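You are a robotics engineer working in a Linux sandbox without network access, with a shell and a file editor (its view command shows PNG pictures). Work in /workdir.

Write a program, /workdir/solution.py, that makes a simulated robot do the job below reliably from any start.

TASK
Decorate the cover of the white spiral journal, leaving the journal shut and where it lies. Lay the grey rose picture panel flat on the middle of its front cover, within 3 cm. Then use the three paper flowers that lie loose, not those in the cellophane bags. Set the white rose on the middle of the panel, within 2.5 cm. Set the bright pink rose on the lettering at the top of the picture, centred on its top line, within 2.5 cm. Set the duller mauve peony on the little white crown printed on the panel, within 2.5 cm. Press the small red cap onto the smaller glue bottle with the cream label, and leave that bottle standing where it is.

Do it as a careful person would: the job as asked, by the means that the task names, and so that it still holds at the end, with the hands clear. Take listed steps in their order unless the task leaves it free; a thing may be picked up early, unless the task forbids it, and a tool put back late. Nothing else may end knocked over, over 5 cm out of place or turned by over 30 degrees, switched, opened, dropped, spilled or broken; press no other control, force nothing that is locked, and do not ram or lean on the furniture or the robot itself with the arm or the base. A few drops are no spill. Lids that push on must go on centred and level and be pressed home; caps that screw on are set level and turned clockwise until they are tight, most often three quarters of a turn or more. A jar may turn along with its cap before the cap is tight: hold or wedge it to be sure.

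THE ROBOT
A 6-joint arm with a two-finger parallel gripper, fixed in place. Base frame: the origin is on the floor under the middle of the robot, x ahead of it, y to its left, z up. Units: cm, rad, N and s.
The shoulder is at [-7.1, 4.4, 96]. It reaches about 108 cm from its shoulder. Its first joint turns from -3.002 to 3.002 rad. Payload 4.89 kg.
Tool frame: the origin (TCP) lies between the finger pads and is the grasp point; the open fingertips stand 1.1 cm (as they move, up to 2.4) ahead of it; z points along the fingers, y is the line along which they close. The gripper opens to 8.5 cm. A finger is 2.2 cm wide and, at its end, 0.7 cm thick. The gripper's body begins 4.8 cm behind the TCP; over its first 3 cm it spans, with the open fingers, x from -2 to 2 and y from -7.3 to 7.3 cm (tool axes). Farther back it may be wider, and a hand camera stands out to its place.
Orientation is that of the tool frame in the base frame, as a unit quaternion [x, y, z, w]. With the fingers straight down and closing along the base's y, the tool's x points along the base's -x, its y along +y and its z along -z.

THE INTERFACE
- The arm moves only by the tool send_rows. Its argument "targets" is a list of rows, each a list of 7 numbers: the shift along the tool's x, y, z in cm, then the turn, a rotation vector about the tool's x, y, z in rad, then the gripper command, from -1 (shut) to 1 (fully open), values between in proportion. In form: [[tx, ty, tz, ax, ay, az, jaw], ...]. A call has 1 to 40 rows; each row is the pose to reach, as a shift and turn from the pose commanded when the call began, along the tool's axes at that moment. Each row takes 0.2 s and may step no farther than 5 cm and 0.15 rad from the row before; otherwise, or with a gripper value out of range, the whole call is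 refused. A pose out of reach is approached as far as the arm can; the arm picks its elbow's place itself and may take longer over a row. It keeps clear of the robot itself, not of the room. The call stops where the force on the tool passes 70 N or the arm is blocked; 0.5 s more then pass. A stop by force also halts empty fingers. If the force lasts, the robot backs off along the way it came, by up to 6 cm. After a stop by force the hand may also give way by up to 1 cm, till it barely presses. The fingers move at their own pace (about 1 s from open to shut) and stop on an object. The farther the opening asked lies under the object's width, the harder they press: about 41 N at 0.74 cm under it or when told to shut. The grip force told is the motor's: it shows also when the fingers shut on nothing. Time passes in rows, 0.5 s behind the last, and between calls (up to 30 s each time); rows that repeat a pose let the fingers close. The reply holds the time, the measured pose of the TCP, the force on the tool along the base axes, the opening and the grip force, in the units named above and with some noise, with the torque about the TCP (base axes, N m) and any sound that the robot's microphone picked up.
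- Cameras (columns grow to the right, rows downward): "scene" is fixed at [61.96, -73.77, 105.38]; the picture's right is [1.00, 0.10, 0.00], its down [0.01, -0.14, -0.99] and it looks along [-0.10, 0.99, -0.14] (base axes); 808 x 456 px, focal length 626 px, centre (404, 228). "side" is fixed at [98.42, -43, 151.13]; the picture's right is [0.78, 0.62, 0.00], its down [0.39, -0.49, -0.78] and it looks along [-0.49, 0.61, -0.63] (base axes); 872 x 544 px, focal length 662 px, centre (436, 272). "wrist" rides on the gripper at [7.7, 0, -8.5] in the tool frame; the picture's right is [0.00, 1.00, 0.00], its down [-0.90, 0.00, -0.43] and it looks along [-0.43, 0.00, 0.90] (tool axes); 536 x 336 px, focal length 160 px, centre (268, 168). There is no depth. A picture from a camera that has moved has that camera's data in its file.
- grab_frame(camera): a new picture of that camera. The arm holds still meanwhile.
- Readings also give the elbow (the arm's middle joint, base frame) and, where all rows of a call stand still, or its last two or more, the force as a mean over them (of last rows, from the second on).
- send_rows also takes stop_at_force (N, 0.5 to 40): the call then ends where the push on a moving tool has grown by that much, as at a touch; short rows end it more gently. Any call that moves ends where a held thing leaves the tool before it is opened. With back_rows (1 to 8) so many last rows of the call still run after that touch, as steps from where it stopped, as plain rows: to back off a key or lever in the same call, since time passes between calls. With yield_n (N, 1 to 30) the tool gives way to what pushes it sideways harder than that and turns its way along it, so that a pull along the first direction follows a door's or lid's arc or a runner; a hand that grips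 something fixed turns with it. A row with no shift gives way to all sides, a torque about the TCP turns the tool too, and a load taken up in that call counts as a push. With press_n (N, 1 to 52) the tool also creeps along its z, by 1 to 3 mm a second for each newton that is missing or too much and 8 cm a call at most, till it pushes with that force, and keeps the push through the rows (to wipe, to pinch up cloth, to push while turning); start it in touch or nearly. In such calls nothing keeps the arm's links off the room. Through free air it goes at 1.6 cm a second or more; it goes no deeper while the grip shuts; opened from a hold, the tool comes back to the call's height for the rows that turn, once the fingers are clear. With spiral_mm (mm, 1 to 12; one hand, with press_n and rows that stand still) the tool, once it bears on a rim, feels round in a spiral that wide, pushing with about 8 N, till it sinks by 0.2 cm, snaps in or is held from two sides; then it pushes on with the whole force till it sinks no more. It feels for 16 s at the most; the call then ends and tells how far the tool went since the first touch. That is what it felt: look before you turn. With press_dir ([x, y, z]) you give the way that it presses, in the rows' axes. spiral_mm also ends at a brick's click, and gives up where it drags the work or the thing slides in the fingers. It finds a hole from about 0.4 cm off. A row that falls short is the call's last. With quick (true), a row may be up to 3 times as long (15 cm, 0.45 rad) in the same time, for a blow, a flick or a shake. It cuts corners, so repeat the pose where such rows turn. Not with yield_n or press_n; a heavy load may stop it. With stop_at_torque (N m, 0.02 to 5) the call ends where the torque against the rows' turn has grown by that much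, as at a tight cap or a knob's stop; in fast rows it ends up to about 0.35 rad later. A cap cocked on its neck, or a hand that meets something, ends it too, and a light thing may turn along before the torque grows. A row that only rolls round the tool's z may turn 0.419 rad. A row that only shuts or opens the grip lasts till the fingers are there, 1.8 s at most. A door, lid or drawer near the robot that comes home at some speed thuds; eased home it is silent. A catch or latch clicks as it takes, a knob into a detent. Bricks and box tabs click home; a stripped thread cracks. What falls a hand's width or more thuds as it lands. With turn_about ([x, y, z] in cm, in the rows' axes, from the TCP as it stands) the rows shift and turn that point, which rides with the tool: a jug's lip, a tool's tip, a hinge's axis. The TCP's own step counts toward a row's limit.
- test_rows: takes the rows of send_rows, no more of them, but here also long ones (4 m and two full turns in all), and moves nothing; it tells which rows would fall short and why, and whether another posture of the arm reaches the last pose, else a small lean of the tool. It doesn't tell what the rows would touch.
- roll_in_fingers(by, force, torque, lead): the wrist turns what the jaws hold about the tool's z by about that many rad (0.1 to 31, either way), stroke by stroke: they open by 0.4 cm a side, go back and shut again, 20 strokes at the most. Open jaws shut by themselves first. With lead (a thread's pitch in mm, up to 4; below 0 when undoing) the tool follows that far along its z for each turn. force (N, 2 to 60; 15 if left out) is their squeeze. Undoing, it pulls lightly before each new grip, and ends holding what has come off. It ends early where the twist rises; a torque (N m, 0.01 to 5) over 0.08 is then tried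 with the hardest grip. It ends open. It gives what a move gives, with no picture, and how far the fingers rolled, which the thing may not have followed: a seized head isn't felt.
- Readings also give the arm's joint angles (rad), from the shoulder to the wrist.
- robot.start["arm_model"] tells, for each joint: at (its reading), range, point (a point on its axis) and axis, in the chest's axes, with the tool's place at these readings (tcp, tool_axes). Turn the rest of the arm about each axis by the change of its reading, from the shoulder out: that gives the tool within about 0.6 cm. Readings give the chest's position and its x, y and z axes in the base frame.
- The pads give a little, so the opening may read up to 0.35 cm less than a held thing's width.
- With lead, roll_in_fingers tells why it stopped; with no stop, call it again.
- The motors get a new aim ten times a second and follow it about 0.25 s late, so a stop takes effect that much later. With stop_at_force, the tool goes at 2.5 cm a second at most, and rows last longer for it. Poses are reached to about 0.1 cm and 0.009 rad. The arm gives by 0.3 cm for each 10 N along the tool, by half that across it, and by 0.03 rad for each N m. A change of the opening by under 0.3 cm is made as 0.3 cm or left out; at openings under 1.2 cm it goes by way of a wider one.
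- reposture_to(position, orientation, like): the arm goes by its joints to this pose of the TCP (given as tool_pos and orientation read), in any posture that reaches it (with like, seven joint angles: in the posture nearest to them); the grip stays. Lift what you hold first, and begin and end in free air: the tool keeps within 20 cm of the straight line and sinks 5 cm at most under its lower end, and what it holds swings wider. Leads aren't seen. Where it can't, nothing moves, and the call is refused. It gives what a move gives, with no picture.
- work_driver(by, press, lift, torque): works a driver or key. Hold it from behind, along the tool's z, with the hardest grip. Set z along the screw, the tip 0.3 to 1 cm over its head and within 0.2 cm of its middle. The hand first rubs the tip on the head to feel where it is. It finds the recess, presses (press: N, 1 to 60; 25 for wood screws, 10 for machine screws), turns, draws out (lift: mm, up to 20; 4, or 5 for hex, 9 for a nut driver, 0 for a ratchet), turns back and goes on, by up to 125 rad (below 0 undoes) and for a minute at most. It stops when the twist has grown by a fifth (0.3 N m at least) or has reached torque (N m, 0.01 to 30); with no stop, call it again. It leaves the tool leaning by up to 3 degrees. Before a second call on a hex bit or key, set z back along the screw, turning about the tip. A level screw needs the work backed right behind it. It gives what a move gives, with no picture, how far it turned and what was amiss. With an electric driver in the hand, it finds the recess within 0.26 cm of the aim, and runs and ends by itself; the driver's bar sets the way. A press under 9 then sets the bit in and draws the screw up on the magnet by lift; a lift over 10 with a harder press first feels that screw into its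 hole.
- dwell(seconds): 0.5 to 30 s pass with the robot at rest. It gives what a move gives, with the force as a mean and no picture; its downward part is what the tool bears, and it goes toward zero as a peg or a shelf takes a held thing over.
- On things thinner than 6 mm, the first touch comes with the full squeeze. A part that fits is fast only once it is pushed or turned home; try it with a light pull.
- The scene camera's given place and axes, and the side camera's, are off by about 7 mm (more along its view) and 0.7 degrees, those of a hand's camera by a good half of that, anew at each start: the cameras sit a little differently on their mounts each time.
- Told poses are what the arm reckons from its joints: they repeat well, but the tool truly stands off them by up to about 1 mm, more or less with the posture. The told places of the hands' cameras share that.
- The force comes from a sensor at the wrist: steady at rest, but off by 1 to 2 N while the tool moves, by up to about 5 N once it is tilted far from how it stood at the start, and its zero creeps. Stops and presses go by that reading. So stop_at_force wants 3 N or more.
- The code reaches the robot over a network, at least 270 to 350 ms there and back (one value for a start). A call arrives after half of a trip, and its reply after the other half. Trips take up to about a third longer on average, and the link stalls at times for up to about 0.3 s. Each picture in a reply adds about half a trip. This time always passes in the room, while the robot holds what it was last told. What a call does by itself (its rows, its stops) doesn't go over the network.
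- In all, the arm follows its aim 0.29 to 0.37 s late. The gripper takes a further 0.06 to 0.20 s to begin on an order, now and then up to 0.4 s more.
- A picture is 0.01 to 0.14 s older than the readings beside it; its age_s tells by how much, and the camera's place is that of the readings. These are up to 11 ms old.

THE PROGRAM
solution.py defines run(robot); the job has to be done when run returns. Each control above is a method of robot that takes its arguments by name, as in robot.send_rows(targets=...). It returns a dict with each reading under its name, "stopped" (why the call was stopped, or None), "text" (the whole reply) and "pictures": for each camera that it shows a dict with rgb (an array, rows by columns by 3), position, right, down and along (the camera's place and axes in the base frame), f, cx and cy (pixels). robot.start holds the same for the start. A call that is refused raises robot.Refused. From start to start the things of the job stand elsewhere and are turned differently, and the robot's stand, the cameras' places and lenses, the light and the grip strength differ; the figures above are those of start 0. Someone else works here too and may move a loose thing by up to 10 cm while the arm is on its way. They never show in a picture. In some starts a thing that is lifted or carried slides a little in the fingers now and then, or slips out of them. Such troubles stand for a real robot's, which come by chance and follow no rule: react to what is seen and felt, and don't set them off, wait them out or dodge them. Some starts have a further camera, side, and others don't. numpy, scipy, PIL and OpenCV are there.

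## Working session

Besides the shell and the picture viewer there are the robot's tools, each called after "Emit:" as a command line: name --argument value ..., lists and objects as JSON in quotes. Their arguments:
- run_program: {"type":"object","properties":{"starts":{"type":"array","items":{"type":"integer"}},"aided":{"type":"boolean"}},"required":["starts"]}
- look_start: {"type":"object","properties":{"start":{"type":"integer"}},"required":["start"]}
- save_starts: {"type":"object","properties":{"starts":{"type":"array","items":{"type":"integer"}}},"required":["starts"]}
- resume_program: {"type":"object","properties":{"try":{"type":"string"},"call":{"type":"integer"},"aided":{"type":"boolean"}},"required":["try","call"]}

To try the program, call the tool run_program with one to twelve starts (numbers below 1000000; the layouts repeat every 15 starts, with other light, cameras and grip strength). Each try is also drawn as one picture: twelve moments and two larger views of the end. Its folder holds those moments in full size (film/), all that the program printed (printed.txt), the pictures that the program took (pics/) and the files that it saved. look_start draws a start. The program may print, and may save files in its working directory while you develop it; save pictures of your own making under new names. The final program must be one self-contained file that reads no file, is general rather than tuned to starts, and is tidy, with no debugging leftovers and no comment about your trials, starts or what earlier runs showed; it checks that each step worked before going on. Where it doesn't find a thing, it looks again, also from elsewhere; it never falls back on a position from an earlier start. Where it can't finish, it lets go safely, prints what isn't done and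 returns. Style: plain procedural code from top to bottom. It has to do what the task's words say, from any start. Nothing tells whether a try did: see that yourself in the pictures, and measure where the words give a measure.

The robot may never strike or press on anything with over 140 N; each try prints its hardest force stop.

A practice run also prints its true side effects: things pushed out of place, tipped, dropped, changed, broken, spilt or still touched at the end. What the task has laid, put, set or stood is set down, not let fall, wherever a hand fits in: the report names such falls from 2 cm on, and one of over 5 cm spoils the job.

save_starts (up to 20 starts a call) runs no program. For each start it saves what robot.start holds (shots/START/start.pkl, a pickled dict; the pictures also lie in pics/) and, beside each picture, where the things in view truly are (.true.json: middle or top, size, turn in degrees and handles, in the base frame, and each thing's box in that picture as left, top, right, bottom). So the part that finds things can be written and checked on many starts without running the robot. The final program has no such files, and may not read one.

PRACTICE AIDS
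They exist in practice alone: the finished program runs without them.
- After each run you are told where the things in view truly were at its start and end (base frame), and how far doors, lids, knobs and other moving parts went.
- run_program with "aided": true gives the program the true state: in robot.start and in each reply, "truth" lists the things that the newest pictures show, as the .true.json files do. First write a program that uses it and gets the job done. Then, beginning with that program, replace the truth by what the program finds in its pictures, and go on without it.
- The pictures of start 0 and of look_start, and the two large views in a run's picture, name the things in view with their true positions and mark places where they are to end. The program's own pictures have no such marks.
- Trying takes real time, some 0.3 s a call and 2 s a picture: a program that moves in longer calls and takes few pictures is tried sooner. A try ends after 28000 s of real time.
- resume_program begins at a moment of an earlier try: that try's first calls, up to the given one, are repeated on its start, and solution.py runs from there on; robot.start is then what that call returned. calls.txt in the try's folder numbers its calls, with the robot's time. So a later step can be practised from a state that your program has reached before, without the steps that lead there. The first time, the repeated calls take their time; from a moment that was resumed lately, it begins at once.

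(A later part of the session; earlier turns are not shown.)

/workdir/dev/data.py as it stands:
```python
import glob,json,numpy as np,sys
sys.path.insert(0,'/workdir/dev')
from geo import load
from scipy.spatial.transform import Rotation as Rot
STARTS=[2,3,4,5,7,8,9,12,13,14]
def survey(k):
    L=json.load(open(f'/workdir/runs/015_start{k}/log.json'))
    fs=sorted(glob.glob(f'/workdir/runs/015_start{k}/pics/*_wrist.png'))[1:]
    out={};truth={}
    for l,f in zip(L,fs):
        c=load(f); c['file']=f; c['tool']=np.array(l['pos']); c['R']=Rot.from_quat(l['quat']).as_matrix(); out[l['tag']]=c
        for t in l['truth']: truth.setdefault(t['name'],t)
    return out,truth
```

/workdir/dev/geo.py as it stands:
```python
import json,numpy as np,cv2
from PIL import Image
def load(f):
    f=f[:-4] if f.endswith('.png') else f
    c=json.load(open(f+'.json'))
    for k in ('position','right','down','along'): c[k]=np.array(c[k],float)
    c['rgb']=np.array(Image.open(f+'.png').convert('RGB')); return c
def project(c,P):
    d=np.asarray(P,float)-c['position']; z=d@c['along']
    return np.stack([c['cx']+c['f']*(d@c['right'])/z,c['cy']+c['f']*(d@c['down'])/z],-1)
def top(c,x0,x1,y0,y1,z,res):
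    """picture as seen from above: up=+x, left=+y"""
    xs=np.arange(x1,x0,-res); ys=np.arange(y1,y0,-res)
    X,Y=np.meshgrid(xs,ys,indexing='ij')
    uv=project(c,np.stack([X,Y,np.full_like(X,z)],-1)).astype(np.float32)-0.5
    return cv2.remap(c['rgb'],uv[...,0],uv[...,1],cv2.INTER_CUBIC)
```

View /workdir/view/m_near.png

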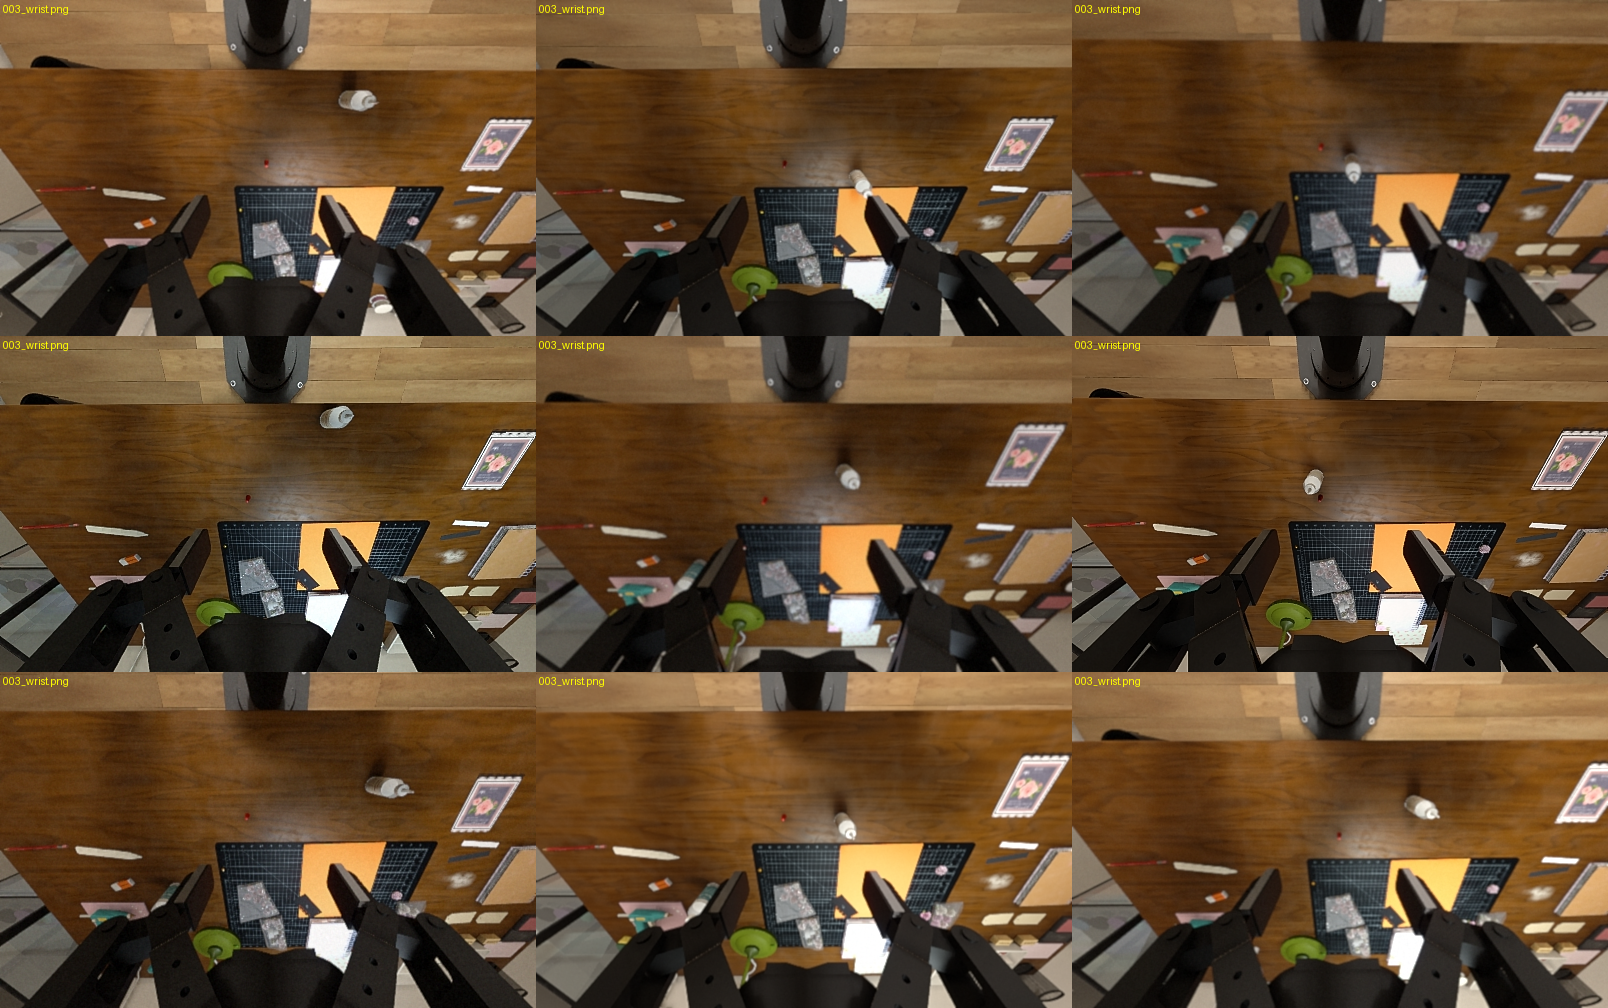

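View /workdir/view/m_roses.png

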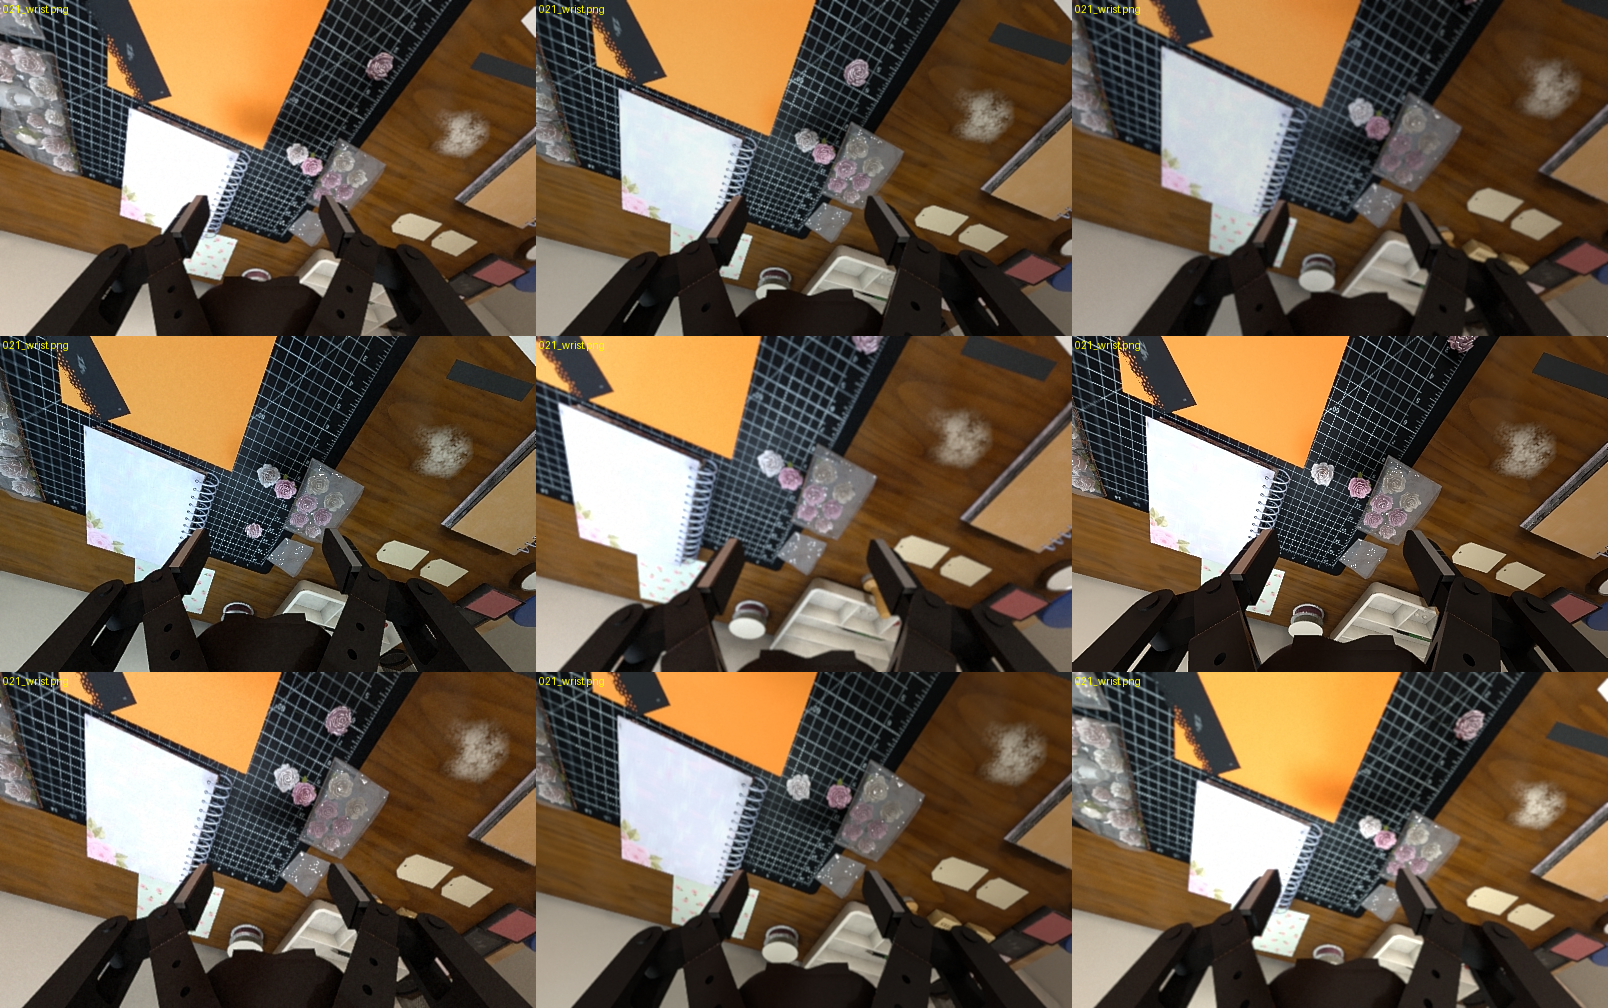

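```bash
cd /workdir && cat > dev/cal1.py <<'E'
import sys,time; sys.path.insert(0,'/workdir/dev')
from data import *
import cv2
from scipy.optimize import least_squares
def axes(c): return np.stack([c['right'],c['down'],c['along']],1)
def ortho(A):
    u,_,v=np.linalg.svd(A); return u@v
def free_mask(c):
    h,w=c['rgb'].shape[:2]; m=np.full((h,w),255,np.uint8)
    cv2.fillPoly(m,[np.array([[0,336],[0,300],[100,235],[150,215],[180,180],[220,180],[222,255],[310,255],[312,180],[360,180],[390,215],[440,235],[536,300],[536,336]])],0)
    return m
def feats(c,z,res=0.1,span=30):
    o=c['position'][:2]; n=int(2*span/res)
    g=(np.arange(n)-n/2+.5)*res
    X,Y=np.meshgrid(o[0]-g,o[1]-g,indexing='ij')
    d=(np.stack([X,Y,np.full_like(X,z)],-1)-c['position'])@axes(c)
    zz=np.maximum(d[...,2],1e-3)
    u=(c['cx']+c['f']*d[...,0]/zz-.5).astype(np.float32); v=(c['cy']+c['f']*d[...,1]/zz-.5).astype(np.float32)
    im=cv2.remap(cv2.cvtColor(c['rgb'],cv2.COLOR_RGB2GRAY),u,v,cv2.INTER_CUBIC)
    m=cv2.erode(cv2.remap(free_mask(c),u,v,cv2.INTER_NEAREST),np.ones((15,15),np.uint8))
    im=np.uint8(np.sqrt(im/255.)*255)
    kp,de=cv2.SIFT_create(contrastThreshold=0.015,enable_precise_upscale=True).detectAndCompute(im,m)
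    pt=np.array([k.pt for k in kp]); 
    W=np.stack([o[0]-(pt[:,1]-n/2+.5)*res,o[1]-(pt[:,0]-n/2+.5)*res,np.full(len(pt),z)],1)
    d=(W-c['position'])@axes(c)
    return W,d/np.linalg.norm(d,axis=1)[:,None],de
def matches(cs,z):
    F=[feats(c,z) for c in cs]; out=[]
    for i in range(len(cs)):
        for j in range(i):
            a,b=F[i],F[j]
            D=np.sqrt(np.maximum((a[2]**2).sum(1)[:,None]+(b[2]**2).sum(1)[None]-2*a[2]@b[2].T,0))
            near=np.linalg.norm(a[0][:,None]-b[0][None],axis=2)<4
            D[~near]=1e4
            o=np.argsort(D,1)[:,:2]; r=np.arange(len(D))
            ok=(D[r,o[:,0]]<0.7*D[r,o[:,1]])&(D[r,o[:,0]]<220)&(D.argmin(0)[o[:,0]]==r)
            for k in r[ok]: out.append((i,j,*a[1][k],*b[1][o[k,0]]))
    return np.array(out)
def solve(cs,M,z=75.05,usef=False):
    A=np.array([ortho(axes(c)) for c in cs]); P=np.array([c['position'] for c in cs])
    i=M[:,0].astype(int); j=M[:,1].astype(int)
    def hit(x,k,d):
        d=d*[1,1,1+x[6]]
        r2=(d[:,:2]**2).sum(1)/d[:,2]**2
        d=d*np.stack([1+x[7]*r2,1+x[7]*r2,np.ones(len(d))],1)
        r=np.einsum('nij,nj->ni',A[k],Rot.from_rotvec(x[3:6]).apply(d)); p=P[k]+A[k]@x[:3]
        return p+r*((z-p[:,2])/r[:,2])[:,None]
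    def res(x): return np.r_[(hit(x,i,M[:,2:5])-hit(x,j,M[:,5:8]))[:,:2].ravel(),x[6:]*(0.1 if usef else 1e3)]
    x=np.zeros(8)
    for s in (0.5,0.15,0.07): x=least_squares(res,x,loss='cauchy',f_scale=s,x_scale=[1,1,1,.02,.02,.02,.02,.02]).x
    e=np.linalg.norm(res(x)[:-2].reshape(-1,2),axis=1)
    return x,e
if __name__=='__main__':
  for k in STARTS:
    V,T=survey(k); cs=list(V.values()); t=time.time()
    M=matches(cs,75.)
    for uf in (False,True):
        x,e=solve(cs,M,usef=uf)
        print(k,len(M),(e<.15).sum(),'med %.3f'%np.median(e),np.round(x[:3],2),np.round(np.degrees(x[3:6]),2),np.round(x[6:],4),'%.1fs'%(time.time()-t))
E
python3 dev/cal1.py
```

```text
2 1081 661 med 0.091 [ 0.09  0.07 -0.76] [-0.42  0.27  0.16] [0.     0.0018] 5.7s
2 1081 659 med 0.092 [ 0.08  0.06 -0.83] [-0.44  0.29  0.15] [0.0026 0.0016] 5.7s
3 1222 815 med 0.071 [ 0.17 -0.14 -0.4 ] [-0.28  0.29 -0.1 ] [0.0062 0.0007] 5.4s
3 1222 814 med 0.070 [ 0.17 -0.14 -0.4 ] [-0.29  0.29 -0.1 ] [0.0063 0.0009] 5.4s
4 1291 873 med 0.075 [-0.21  0.08  0.53] [0.25 0.14 0.26] [0.     0.0001] 4.9s
4 1291 883 med 0.075 [-0.22  0.04  0.42] [0.18 0.15 0.26] [0.0048 0.0005] 4.9s
5 1339 1026 med 0.056 [-0.41 -0.64 -0.05] [-0.36  0.06 -0.51] [0. 0.] 2.2s
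5 1339 1026 med 0.056 [-0.41 -0.64 -0.1 ] [-0.37  0.07 -0.51] [0.0024 0.0002] 2.3s
7 1296 790 med 0.100 [0.09 0.13 0.17] [-0.16  0.06  0.4 ] [ 0. -0.] 8.2s
7 1296 788 med 0.101 [0.08 0.14 0.12] [-0.15  0.07  0.4 ] [ 0.0012 -0.0007] 8.2s
8 933 676 med 0.072 [-0.15 -0.47  1.22] [-0.3  -0.14  0.01] [-0.      0.0018] 2.2s
8 933 675 med 0.070 [-0.14 -0.47  1.27] [-0.3  -0.14  0.02] [-0.002  0.002] 2.2s
9 1325 903 med 0.071 [-0.17  0.24  1.3 ] [-0.1   0.2  -0.47] [0. 0.] 6.4s
9 1325 909 med 0.069 [-0.17  0.24  1.23] [-0.11  0.21 -0.47] [ 0.0024 -0.0004] 6.4s
12 1380 874 med 0.085 [-0.25  0.27  0.27] [0.28 0.35 0.38] [-0.      0.0012] 7.5s
12 1380 873 med 0.086 [-0.25  0.27  0.29] [0.28 0.35 0.38] [-0.0004  0.0013] 7.6s
13 1372 1018 med 0.059 [-0.09 -0.35  0.33] [-0.2  -0.11  0.23] [0.     0.0014] 3.4s
13 1372 1018 med 0.060 [-0.09 -0.35  0.3 ] [-0.2  -0.11  0.23] [0.0013 0.0013] 3.5s
14 1111 834 med 0.059 [ 0.14 -0.13  0.34] [-0.2   0.    0.34] [0.     0.0015] 3.2s
14 1111 837 med 0.055 [ 0.12 -0.15  0.13] [-0.23  0.05  0.34] [0.0081 0.001 ] 3.3s
```

```bash
cd /workdir && cat > dev/cache.py <<'E'
import sys,pickle; sys.path.insert(0,'/workdir/dev')
from cal1 import *
out={}
for k in STARTS:
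    V,T=survey(k); cs=list(V.values())
    x,e=solve(cs,matches(cs,75.))
    for c in cs:
        A=ortho(axes(c)); c['position']=c['position']+A@x[:3]; A=A@Rot.from_rotvec(x[3:6]).as_matrix()
        c['right'],c['down'],c['along']=A.T; c['axes']=A
    out[k]=(V,T)
pickle.dump(out,open('/workdir/dev/cache.pkl','wb'))
E
python3 dev/cache.py && python3 - <<'E'
import sys,pickle; sys.path.insert(0,'/workdir/dev')
import numpy as np,cv2
from geo import *
D=pickle.load(open('/workdir/dev/cache.pkl','rb'))
rows=[]
for k,(V,T) in D.items():
    r=[]
    c=T['rose picture panel']['centre']; im=top(V['edge'],c[0]-9,c[0]+9,c[1]-7.5,c[1]+7.5,75.1,0.075)[:240,:200].copy()
    cv2.rectangle(im,(int(100-5.3/.075),int(120-7/.075)),(int(100+5.3/.075),int(120+7/.075)),(0,255,0),1); r.append(im)
    c=T['full-blown pink paper rose']['centre']; im=top(V['roses'],c[0]-9,c[0]+9,c[1]-10,c[1]+12.5,76.2,0.075)[:240,:300].copy()
    for n in ('full-blown pink paper rose','full-blown white paper rose'):
        p=T[n]['centre']; cv2.circle(im,(int((c[1]+12.5-p[1])/.075),int((c[0]+9-p[0])/.075)),23,(0,255,0),1)
    r.append(im); rows.append(np.hstack(r))
rows+= [rows[0]*0]*2
M=np.vstack([np.hstack(rows[i:i+3]) for i in range(0,12,3)])
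Image.fromarray(M).save('/workdir/view/a.png')
E
```

```text
(no output)
```

View /workdir/view/a.png

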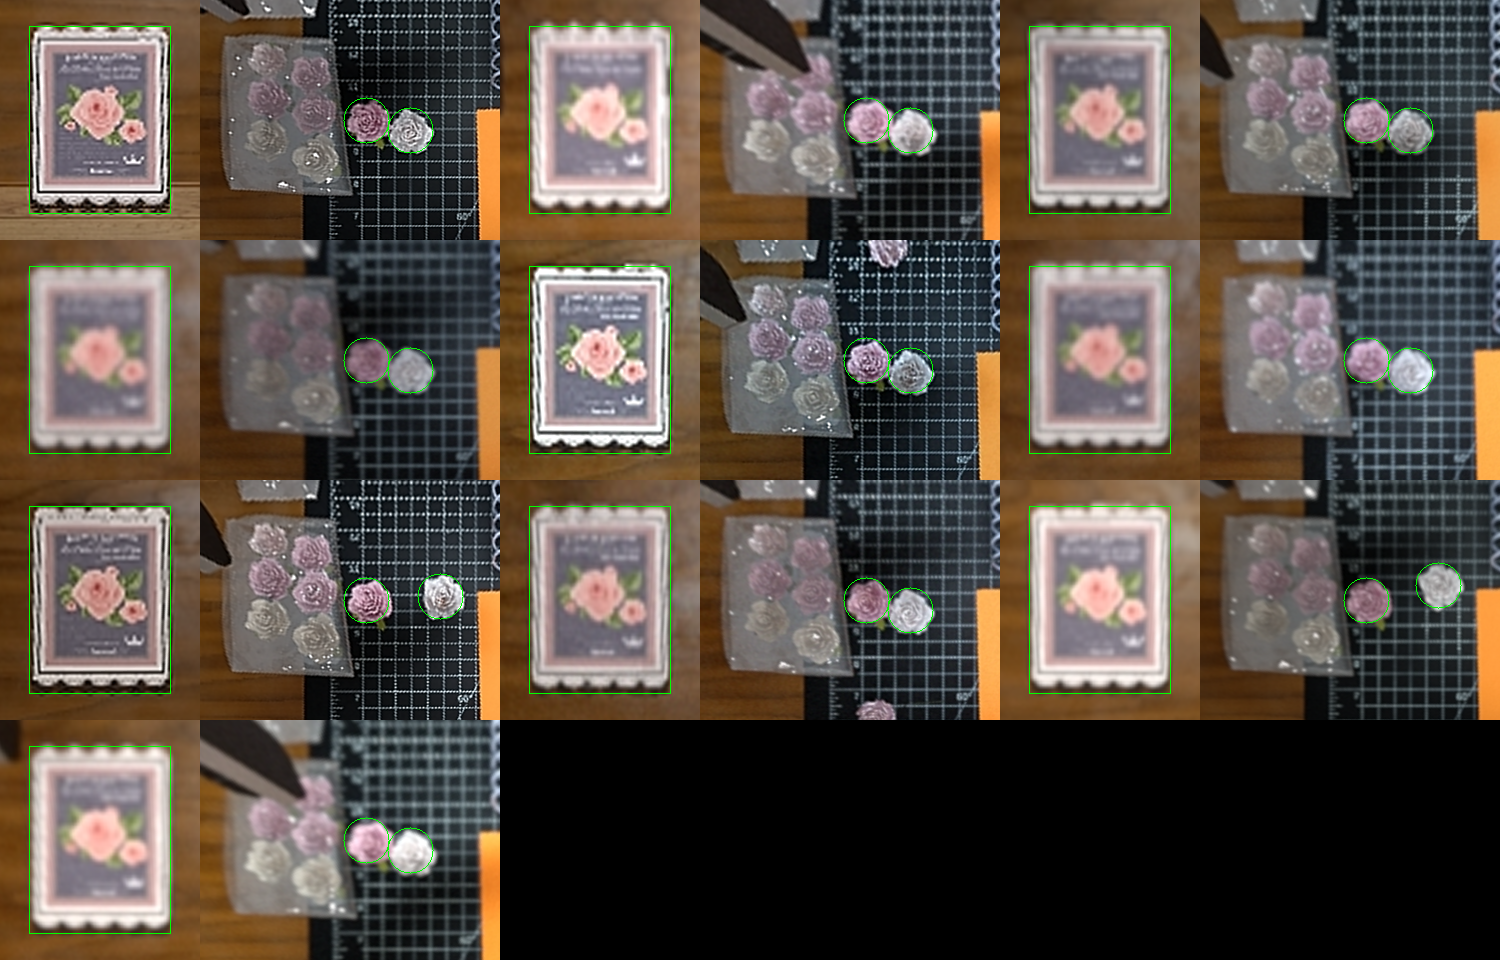

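```bash
cd /workdir && python3 - <<'E'
import sys,pickle; sys.path.insert(0,'/workdir/dev')
import numpy as np,cv2
from geo import *
D=pickle.load(open('/workdir/dev/cache.pkl','rb'))
ims=[]
for k,(V,T) in D.items():
    c=T['rose picture panel']['centre']
    if k in (7,9,12,13,4): ims.append(top(V['edge'],c[0]-8,c[0]+8,c[1]-6,c[1]+6,75.1,0.02)[:800,:600].astype(float))
m=np.uint8(np.mean(ims,0)).copy(); g=m.copy()
for i in range(-7,8):
    cv2.line(g,(0,400-50*i),(599,400-50*i),(0,255,0),1); cv2.putText(g,str(i),(0,400-50*i),0,.5,(255,255,0))
for i in range(-5,6):
    cv2.line(g,(300-50*i,0),(300-50*i,799),(0,255,0),1); cv2.putText(g,str(i),(300-50*i,14),0,.5,(255,255,0))
Image.fromarray(np.hstack([m,g])).save('/workdir/view/a.png')
for n,(x,y) in dict(field=(-2.5,1.5),frame=(0,4.0),white=(0,4.5),rose=(.5,.5),leaf=(1.5,2.2),letters=(4.7,0),lace=(-6.9,0),crown=(-3.1,-2.5)).items():
    print(n,m[int(400-50*x)-5:int(400-50*x)+5,int(300-50*y)-5:int(300-50*y)+5].mean((0,1)).round())
E
```

```text
field [112. 108. 121.]
frame [185. 158. 158.]
white [190. 184. 182.]
rose [223. 152. 145.]
leaf [ 98. 104.  80.]
letters [146. 138. 147.]
lace [88. 63. 40.]
crown [216. 213. 219.]
```

View /workdir/view/a.png

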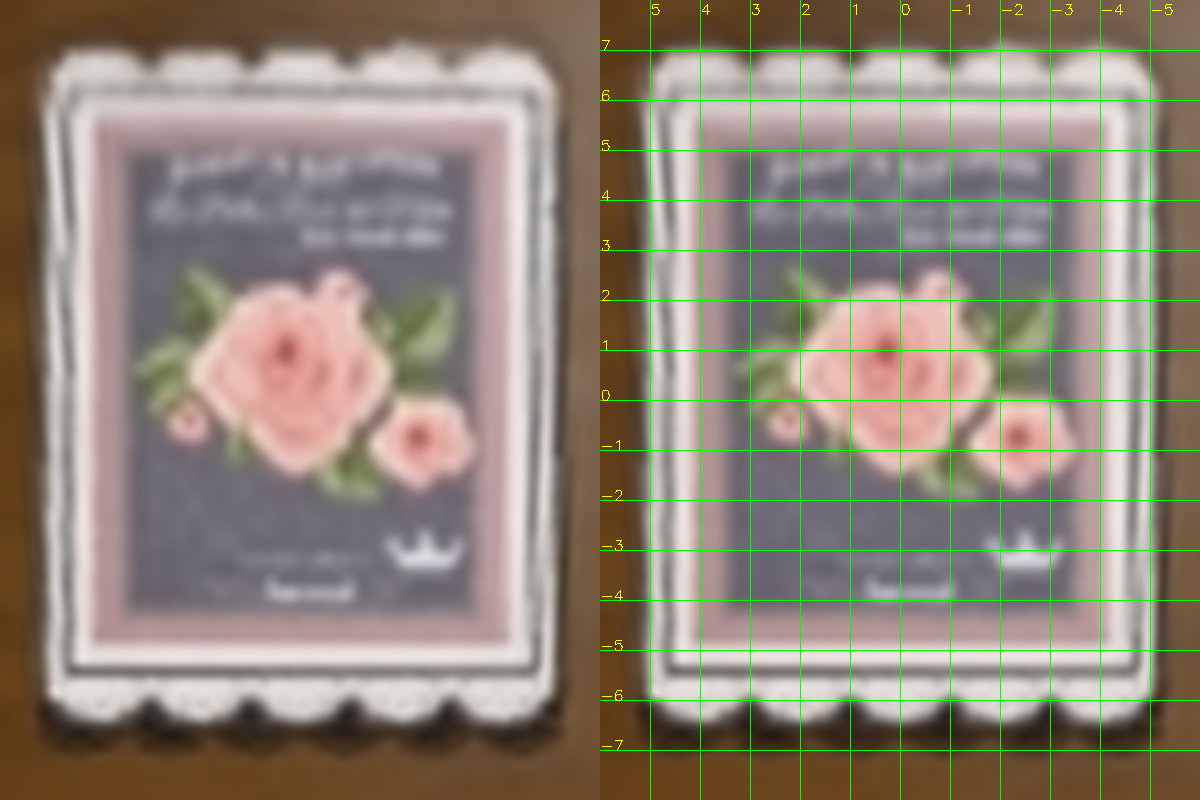

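```bash
cd /workdir && python3 - <<'E'
import sys,pickle; sys.path.insert(0,'/workdir/dev')
import numpy as np,cv2
from geo import *
D=pickle.load(open('/workdir/dev/cache.pkl','rb'))
rows=[]
for k,(V,T) in D.items():
    c=np.array(T['paper peony']['centre'])+[0,1.9,0]
    best=sorted(V.values(),key=lambda v:np.linalg.norm(v['position']-c)+100*(not(10<project(v,c)[1]<185 and 10<project(v,c)[0]<526)))
    r=[top(v,c[0]-4,c[0]+4,c[1]-7,c[1]+3,75.8,0.04)[:200,:250] for v in best[:2]]
    rows.append(np.hstack(r))
v=load('runs/003_start0/pics/012_wrist.png'); c=[58.5,43.3]
a=top(v,c[0]-4,c[0]+4,c[1]-7,c[1]+3,75.8,0.04)[:200,:250]
rows+=[np.hstack([a,a*0]),rows[0]*0]
M=np.vstack([np.hstack(rows[i:i+3]) for i in range(0,12,3)])
Image.fromarray(M).save('/workdir/view/a.png')
E
ls runs/003_start0/pics runs/01[0-4]_start1/pics | tr '\n' ' '
```

```text
runs/003_start0/pics: 000_scene.json 000_scene.png 000_side.json 000_side.png 000_wrist.json 000_wrist.png 002_wrist.json 002_wrist.png 004_wrist.json 004_wrist.png 007_wrist.json 007_wrist.png 010_wrist.json 010_wrist.png 012_wrist.json 012_wrist.png 015_wrist.json 015_wrist.png 017_wrist.json 017_wrist.png 019_wrist.json 019_wrist.png 022_wrist.json 022_wrist.png 025_wrist.json 025_wrist.png 027_wrist.json 027_wrist.png 030_wrist.json 030_wrist.png 032_wrist.json 032_wrist.png 034_wrist.json 034_wrist.png 035_side.json 035_side.png  runs/010_start1/pics: 076_wrist.json 076_wrist.png 077_wrist.json 077_wrist.png 081_wrist.json 081_wrist.png 083_wrist.json 083_wrist.png 089_wrist.json 089_wrist.png 092_wrist.json 092_wrist.png 094_wrist.json 094_wrist.png 097_wrist.json 097_wrist.png 100_wrist.json 100_wrist.png 101_wrist.json 101_wrist.png 105_wrist.json 105_wrist.png 107_wrist.json 107_wrist.png 113_wrist.json 113_wrist.png 115_wrist.json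 115_wrist.png 118_wrist.json 118_wrist.png 120_wrist.json 120_wrist.png 123_wrist.json 123_wrist.png 125_wrist.json 125_wrist.png 128_wrist.json 128_wrist.png 130_wrist.json 130_wrist.png 136_wrist.json 136_wrist.png 139_wrist.json 139_wrist.png 141_wrist.json 141_wrist.png 143_wrist.json 143_wrist.png 147_wrist.json 147_wrist.png 149_wrist.json 149_wrist.png 151_wrist.json 151_wrist.png 154_wrist.json 154_wrist.png 157_wrist.json 157_wrist.png 163_wrist.json 163_wrist.png 165_wrist.json 165_wrist.png 166_wrist.json 166_wrist.png 168_wrist.json 168_wrist.png 169_wrist.json 169_wrist.png 171_wrist.json 171_wrist.png 174_wrist.json 174_wrist.png 175_wrist.json 175_wrist.png 177_wrist.json 177_wrist.png 179_wrist.json 179_wrist.png 181_wrist.json 181_wrist.png 185_wrist.json 185_wrist.png 186_wrist.json 186_wrist.png 187_side.json 187_side.png  runs/011_start1/pics: 076_wrist.json 076_wrist.png 080_wrist.json 080_wrist.png 082_wrist.json 082_wrist.png 099_wrist.json 099_wrist.png 101_wrist.json 101_wrist.png 106_wrist.json 106_wrist.png 107_wrist.json 107_wrist.png 110_wrist.json 110_wrist.png 113_wrist.json 113_wrist.png 123_wrist.json 123_wrist.png 126_wrist.json 126_wrist.png 130_wrist.json 130_wrist.png 131_wrist.json 131_wrist.png 135_wrist.json 135_wrist.png 137_wrist.json 137_wrist.png 148_wrist.json 148_wrist.png 150_wrist.json 150_wrist.png 154_wrist.json 154_wrist.png  runs/012_start1/pics: 106_wrist.json 106_wrist.png 146_wrist.json 146_wrist.png 147_wrist.json 147_wrist.png 176_wrist.json 176_wrist.png 177_wrist.json 177_wrist.png 206_wrist.json 206_wrist.png 
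```

View /workdir/view/a.png

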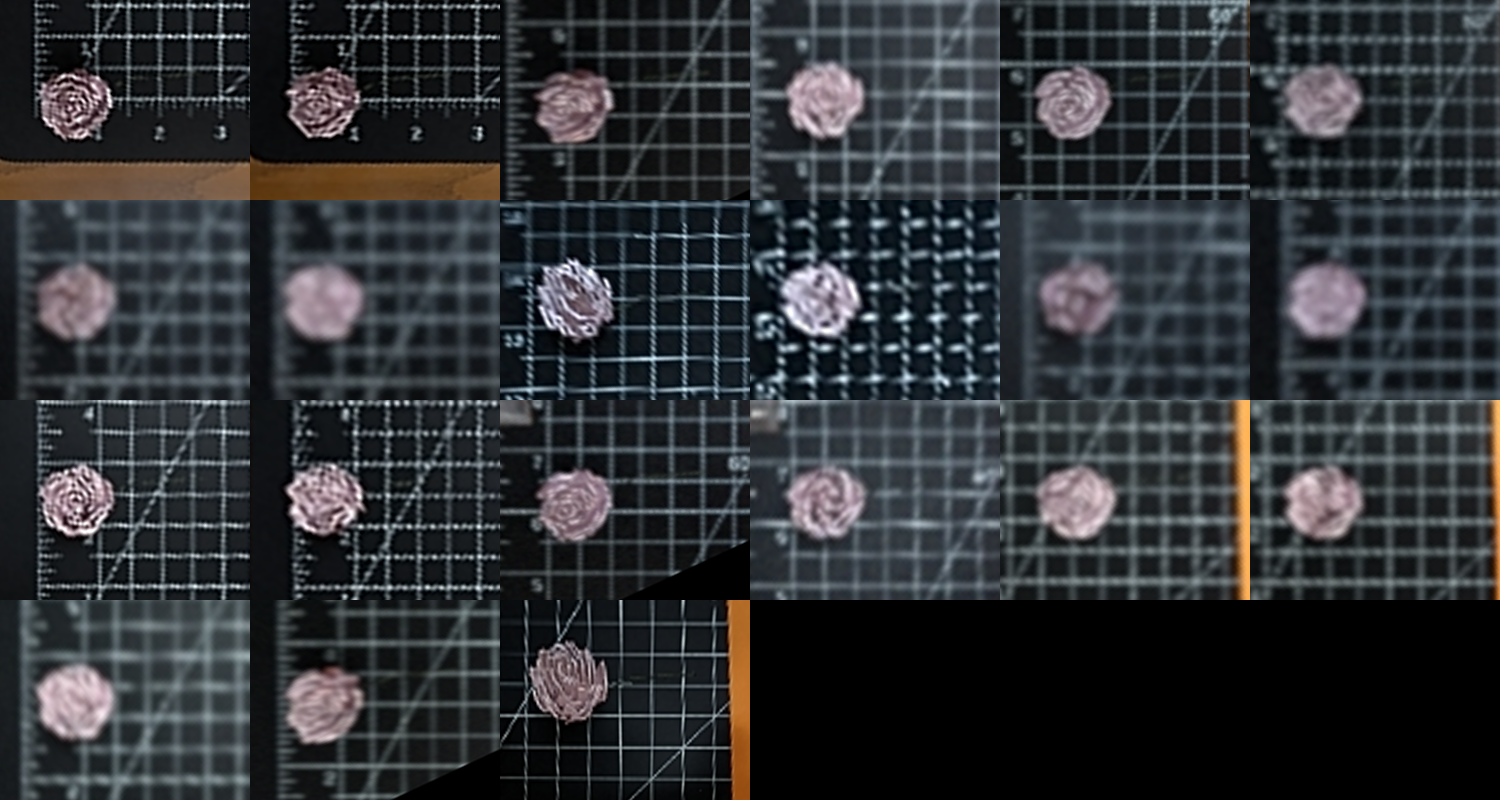

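```bash
cd /workdir && cat > dev/v1.py <<'E'
import numpy as np, cv2
from scipy.spatial.transform import Rotation

def unit(angle):
    return np.array([np.cos(angle), np.sin(angle)])

def turned(xy, angle):
    c, s = np.cos(angle), np.sin(angle)
    return np.asarray(xy, float) @ np.array([[c, s], [-s, c]])

def pixels(view, points):
    d = (np.asarray(points, float) - view['eye']) @ view['axes']
    return view['centre'] + view['f'] * d[..., :2] / np.maximum(d[..., 2:], 1e-3)

def sample(view, points, image=None):
    """Colours at points in space, and whether each is in sight."""
    uv = np.float32(np.clip(pixels(view, points) - 0.5, -9999, 9999))
    image = view['rgb'] if image is None else image
    return (cv2.remap(image, uv, None, cv2.INTER_LINEAR),
            cv2.remap(view['free'], uv, None, cv2.INTER_NEAREST) > 0)

def plane_grid(middle, half, z, res, yaw=0.0):
    hx, hy = np.broadcast_to(half, 2)
    gx, gy = (np.arange(-round(h / res), round(h / res) + 1) * res for h in (hx, hy))
    xy = np.asarray(middle)[:2] + turned(np.stack(np.meshgrid(gx, gy, indexing='ij'), -1), yaw)
    return np.dstack([xy, np.full(xy.shape[:2], z)])

def panel_model(x, y):
    m = np.zeros(x.shape + (3,), np.float32)
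    def box(x0, x1, y0, y1, colour): m[(x >= x0) & (x <= x1) & (y >= y0) & (y <= y1)] = colour
    def disc(x0, y0, r, colour): m[np.hypot(x - x0, y - y0) <= r] = colour
    m[:] = 45
    box(-6.15, 7, -5.1, 5.1, 200)
    box(-4.9, 5.6, -4.15, 4.15, (185, 155, 155))
    box(-4.3, 5.0, -3.5, 3.5, (108, 104, 120))
    box(3.1, 4.9, -2.8, 2.7, (145, 138, 148))
    box(-3.4, -2.8, -3.1, -1.8, 205)
    disc(0.5, 0.1, 1.85, (228, 170, 162))
    disc(-0.8, -2.4, 0.95, (228, 170, 162))
    return m

def journal_model(x, y):
    return np.float32((abs(x) <= 10.4) & (abs(y) <= 7.4))[..., None]

def drawn(model, half, res):
    g = plane_grid([0, 0], half, 0, res)
    return np.mean([model(g[..., 0] + a * res, g[..., 1] + b * res) for a in (-.33, 0, .33) for b in (-.33, 0, .33)], 0)

def correlate(image, seen, template, cover):
    """Normalised correlation over the part of the template that is in sight."""
    def over(a, b): return cv2.matchTemplate(np.float32(a), np.float32(b), cv2.TM_CCORR)
    ones = np.ones(template.shape[:2])
    image = (image - image[seen].mean(0)) * seen[..., None]
    template = template - template.mean((0, 1))
    n = np.maximum(over(seen, ones), 1)
    ii, tt, it = over((image ** 2).sum(2), ones), over(seen, (template ** 2).sum(2)), over(image, template)
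    for k in range(image.shape[2]):
        i, t = over(image[..., k], ones), over(seen, template[..., k])
        ii, tt, it = ii - i * i / n, tt - t * t / n, it - i * t / n
    return np.where(n > cover * ones.size, it / np.sqrt(np.maximum(ii, 25 * n) * np.maximum(tt, 1e-3 * n)), 0)

def match(view, model, size, channels, z, middle, reach, yaws, cover=0.9):
    best = (0, np.asarray(middle)[:2], 0)
    for res, spread in ((0.35, None), (0.12, np.radians(np.arange(-6, 7, 1.5))), (0.08, np.radians(np.arange(-1, 1.1, .5)))):
        if spread is not None:
            middle, reach, yaws, best = best[1], 0.8, best[2] + spread, (0, best[1], best[2])
        template = drawn(model, size, res)
        for yaw in yaws:
            grid = plane_grid(middle, np.add(size, reach), z, res, yaw)
            image, seen = sample(view, grid)
            if not seen.any(): continue
            score = correlate(np.float32(image[..., channels]), seen, template, cover)
            i, j = np.unravel_index(score.argmax(), score.shape)
            if score[i, j] > best[0]:
                best = (score[i, j], grid[i + template.shape[0] // 2, j + template.shape[1] // 2, :2], yaw)
    return best
def find_panel(view,z,middle,reach,cover=0.9):
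    return match(view,panel_model,(6.8,5.0),[0,1,2],z,middle,reach,np.radians(np.arange(-180,180,10)),cover)
def find_journal(view,z,middle,reach,cover=0.9):
    return match(view,journal_model,(11.8,8.8),[2],z,middle,reach,np.radians(np.arange(-90,90,7.5)),cover)
E
cat > dev/tv.py <<'E'
import sys,pickle,time; sys.path.insert(0,'/workdir/dev')
import numpy as np,cv2
from PIL import Image
def conv(c):
    h,w=c['rgb'].shape[:2]; v,u=np.mgrid[:h,:w]
    free=np.uint8((v<c['cy']+12)|((abs(u-c['cx'])<42)&(v<c['cy']+75)))
    return dict(rgb=c['rgb'],eye=c['position'],axes=c['axes'],f=c['f'],centre=np.array([c['cx'],c['cy']]),free=free)
D={k:({t:conv(c) for t,c in V.items()},T) for k,(V,T) in pickle.load(open('/workdir/dev/cache.pkl','rb')).items()}
E
cat > dev/t1.py <<'E'
from tv import *; from v1 import *
for k,(V,T) in D.items():
    t=time.time(); s=''
    for tag in ('near2','edge','panel','cal2','roses','journal'):
        v=V[tag]
        a=find_panel(v,75.1,v['eye'],28); b=find_journal(v,77,v['eye'],28)
        ea=a[1]-T['rose picture panel']['centre'][:2]; eb=b[1]-T['front of the white journal']['top'][:2]
        s+=' |%s P%.2f'%(tag[:3],a[0])+('(%.2f %.2f %.1f)'%(*ea,np.degrees(a[2])) if np.hypot(*ea)<3 else 'x')+' J%.2f'%b[0]+('(%.1f %.1f %.0f)'%(*eb,np.degrees(b[2])) if np.hypot(*eb)<3 else 'x')
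    print(k,s,'%.1fs'%(time.time()-t))
E
cd dev && python3 t1.py
```

```text
2  |nea P0.67(0.06 -0.04 0.5) J0.47x |edg P0.70(0.00 0.08 0.0) J0.40x |pan P0.41x J0.30x |cal P0.48x J0.48x |ros P0.54x J0.57x |jou P0.47x J0.68(0.5 0.8 0) 3.8s
3  |nea P0.46x J0.42x |edg P0.82(-0.13 0.02 0.0) J0.51x |pan P0.84(-0.04 -0.08 0.0) J0.50x |cal P0.86(-0.06 -0.10 0.0) J0.43x |ros P0.54x J0.41x |jou P0.52x J0.79(0.2 0.6 -0) 3.9s
4  |nea P0.88(-0.05 0.07 0.0) J0.45x |edg P0.84(-0.10 0.09 0.0) J0.54x |pan P0.85(0.02 0.08 0.0) J0.46x |cal P0.84(0.07 0.00 0.0) J0.46x |ros P0.54x J0.45x |jou P0.51x J0.79(0.3 0.9 0) 3.9s
5  |nea P0.85(-0.06 -0.07 3.0) J0.55x |edg P0.87(-0.16 0.06 0.0) J0.53x |pan P0.87(-0.02 0.08 0.0) J0.45x |cal P0.47x J0.44x |ros P0.53x J0.59x |jou P0.43x J0.65(0.4 0.8 -0) 4.0s
7  |nea P0.47x J0.41x |edg P0.75(-0.09 0.02 0.0) J0.52x |pan P0.70(-0.03 0.01 0.0) J0.40x |cal P0.51x J0.41x |ros P0.54x J0.43x |jou P0.51x J0.76(0.4 0.8 0) 4.1s
8  |nea P0.89(0.09 -0.16 0.0) J0.43x |edg P0.88(-0.02 0.04 0.0) J0.55x |pan P0.87(0.15 -0.01 0.0) J0.44x |cal P0.46x J0.48x |ros P0.54x J0.37x |jou P0.51x J0.58(-1.1 1.7 16) 4.1s
9  |nea P0.77(-0.05 -0.09 0.5) J0.40x |edg P0.75(-0.11 -0.00 -0.5) J0.54x |pan P0.69(-0.04 -0.03 0.0) J0.39x |cal P0.50x J0.40x |ros P0.54x J0.44x |jou P0.53x J0.79(0.5 0.7 0) 4.1s
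12  |nea P0.87(-0.10 -0.12 0.5) J0.54x |edg P0.85(-0.19 0.06 0.0) J0.47x |pan P0.82(-0.11 0.06 0.0) J0.46x |cal P0.81(0.09 -0.03 0.0) J0.45x |ros P0.53x J0.59x |jou P0.45x J0.66(0.4 0.8 0) 4.0s
13  |nea P0.88(-0.02 -0.08 0.0) J0.55x |edg P0.88(-0.13 0.01 0.0) J0.52x |pan P0.84(-0.04 0.04 0.0) J0.42x |cal P0.49x J0.46x |ros P0.54x J0.56x |jou P0.47x J0.66(0.4 0.7 -0) 4.0s
14  |nea P0.44x J0.43x |edg P0.80(-0.25 -0.22 -3.0) J0.52x |pan P0.87(-0.01 -0.05 0.0) J0.38x |cal P0.51x J0.32x |ros P0.45x J0.39x |jou P0.53x J0.79(0.2 0.7 0) 4.0s
```

```bash
cd /workdir/dev && python3 - <<'E'
from tv import *; from v1 import *
ims=[]
for k,(V,T) in D.items():
    c=T['front of the white journal']['top']
    im,seen=sample(V['journal'],plane_grid(c,(18,15),77,0.12)); im=(im*(0.5+0.5*seen[...,None])).astype(np.uint8)[::-1,::-1]
    ims.append(im)
M=np.vstack([np.hstack(ims[i:i+5]) for i in (0,5)])
Image.fromarray(np.vstack([M,np.repeat(M[...,2:],3,2)])).save('../view/a.png')
E
```

```text
(no output)
```

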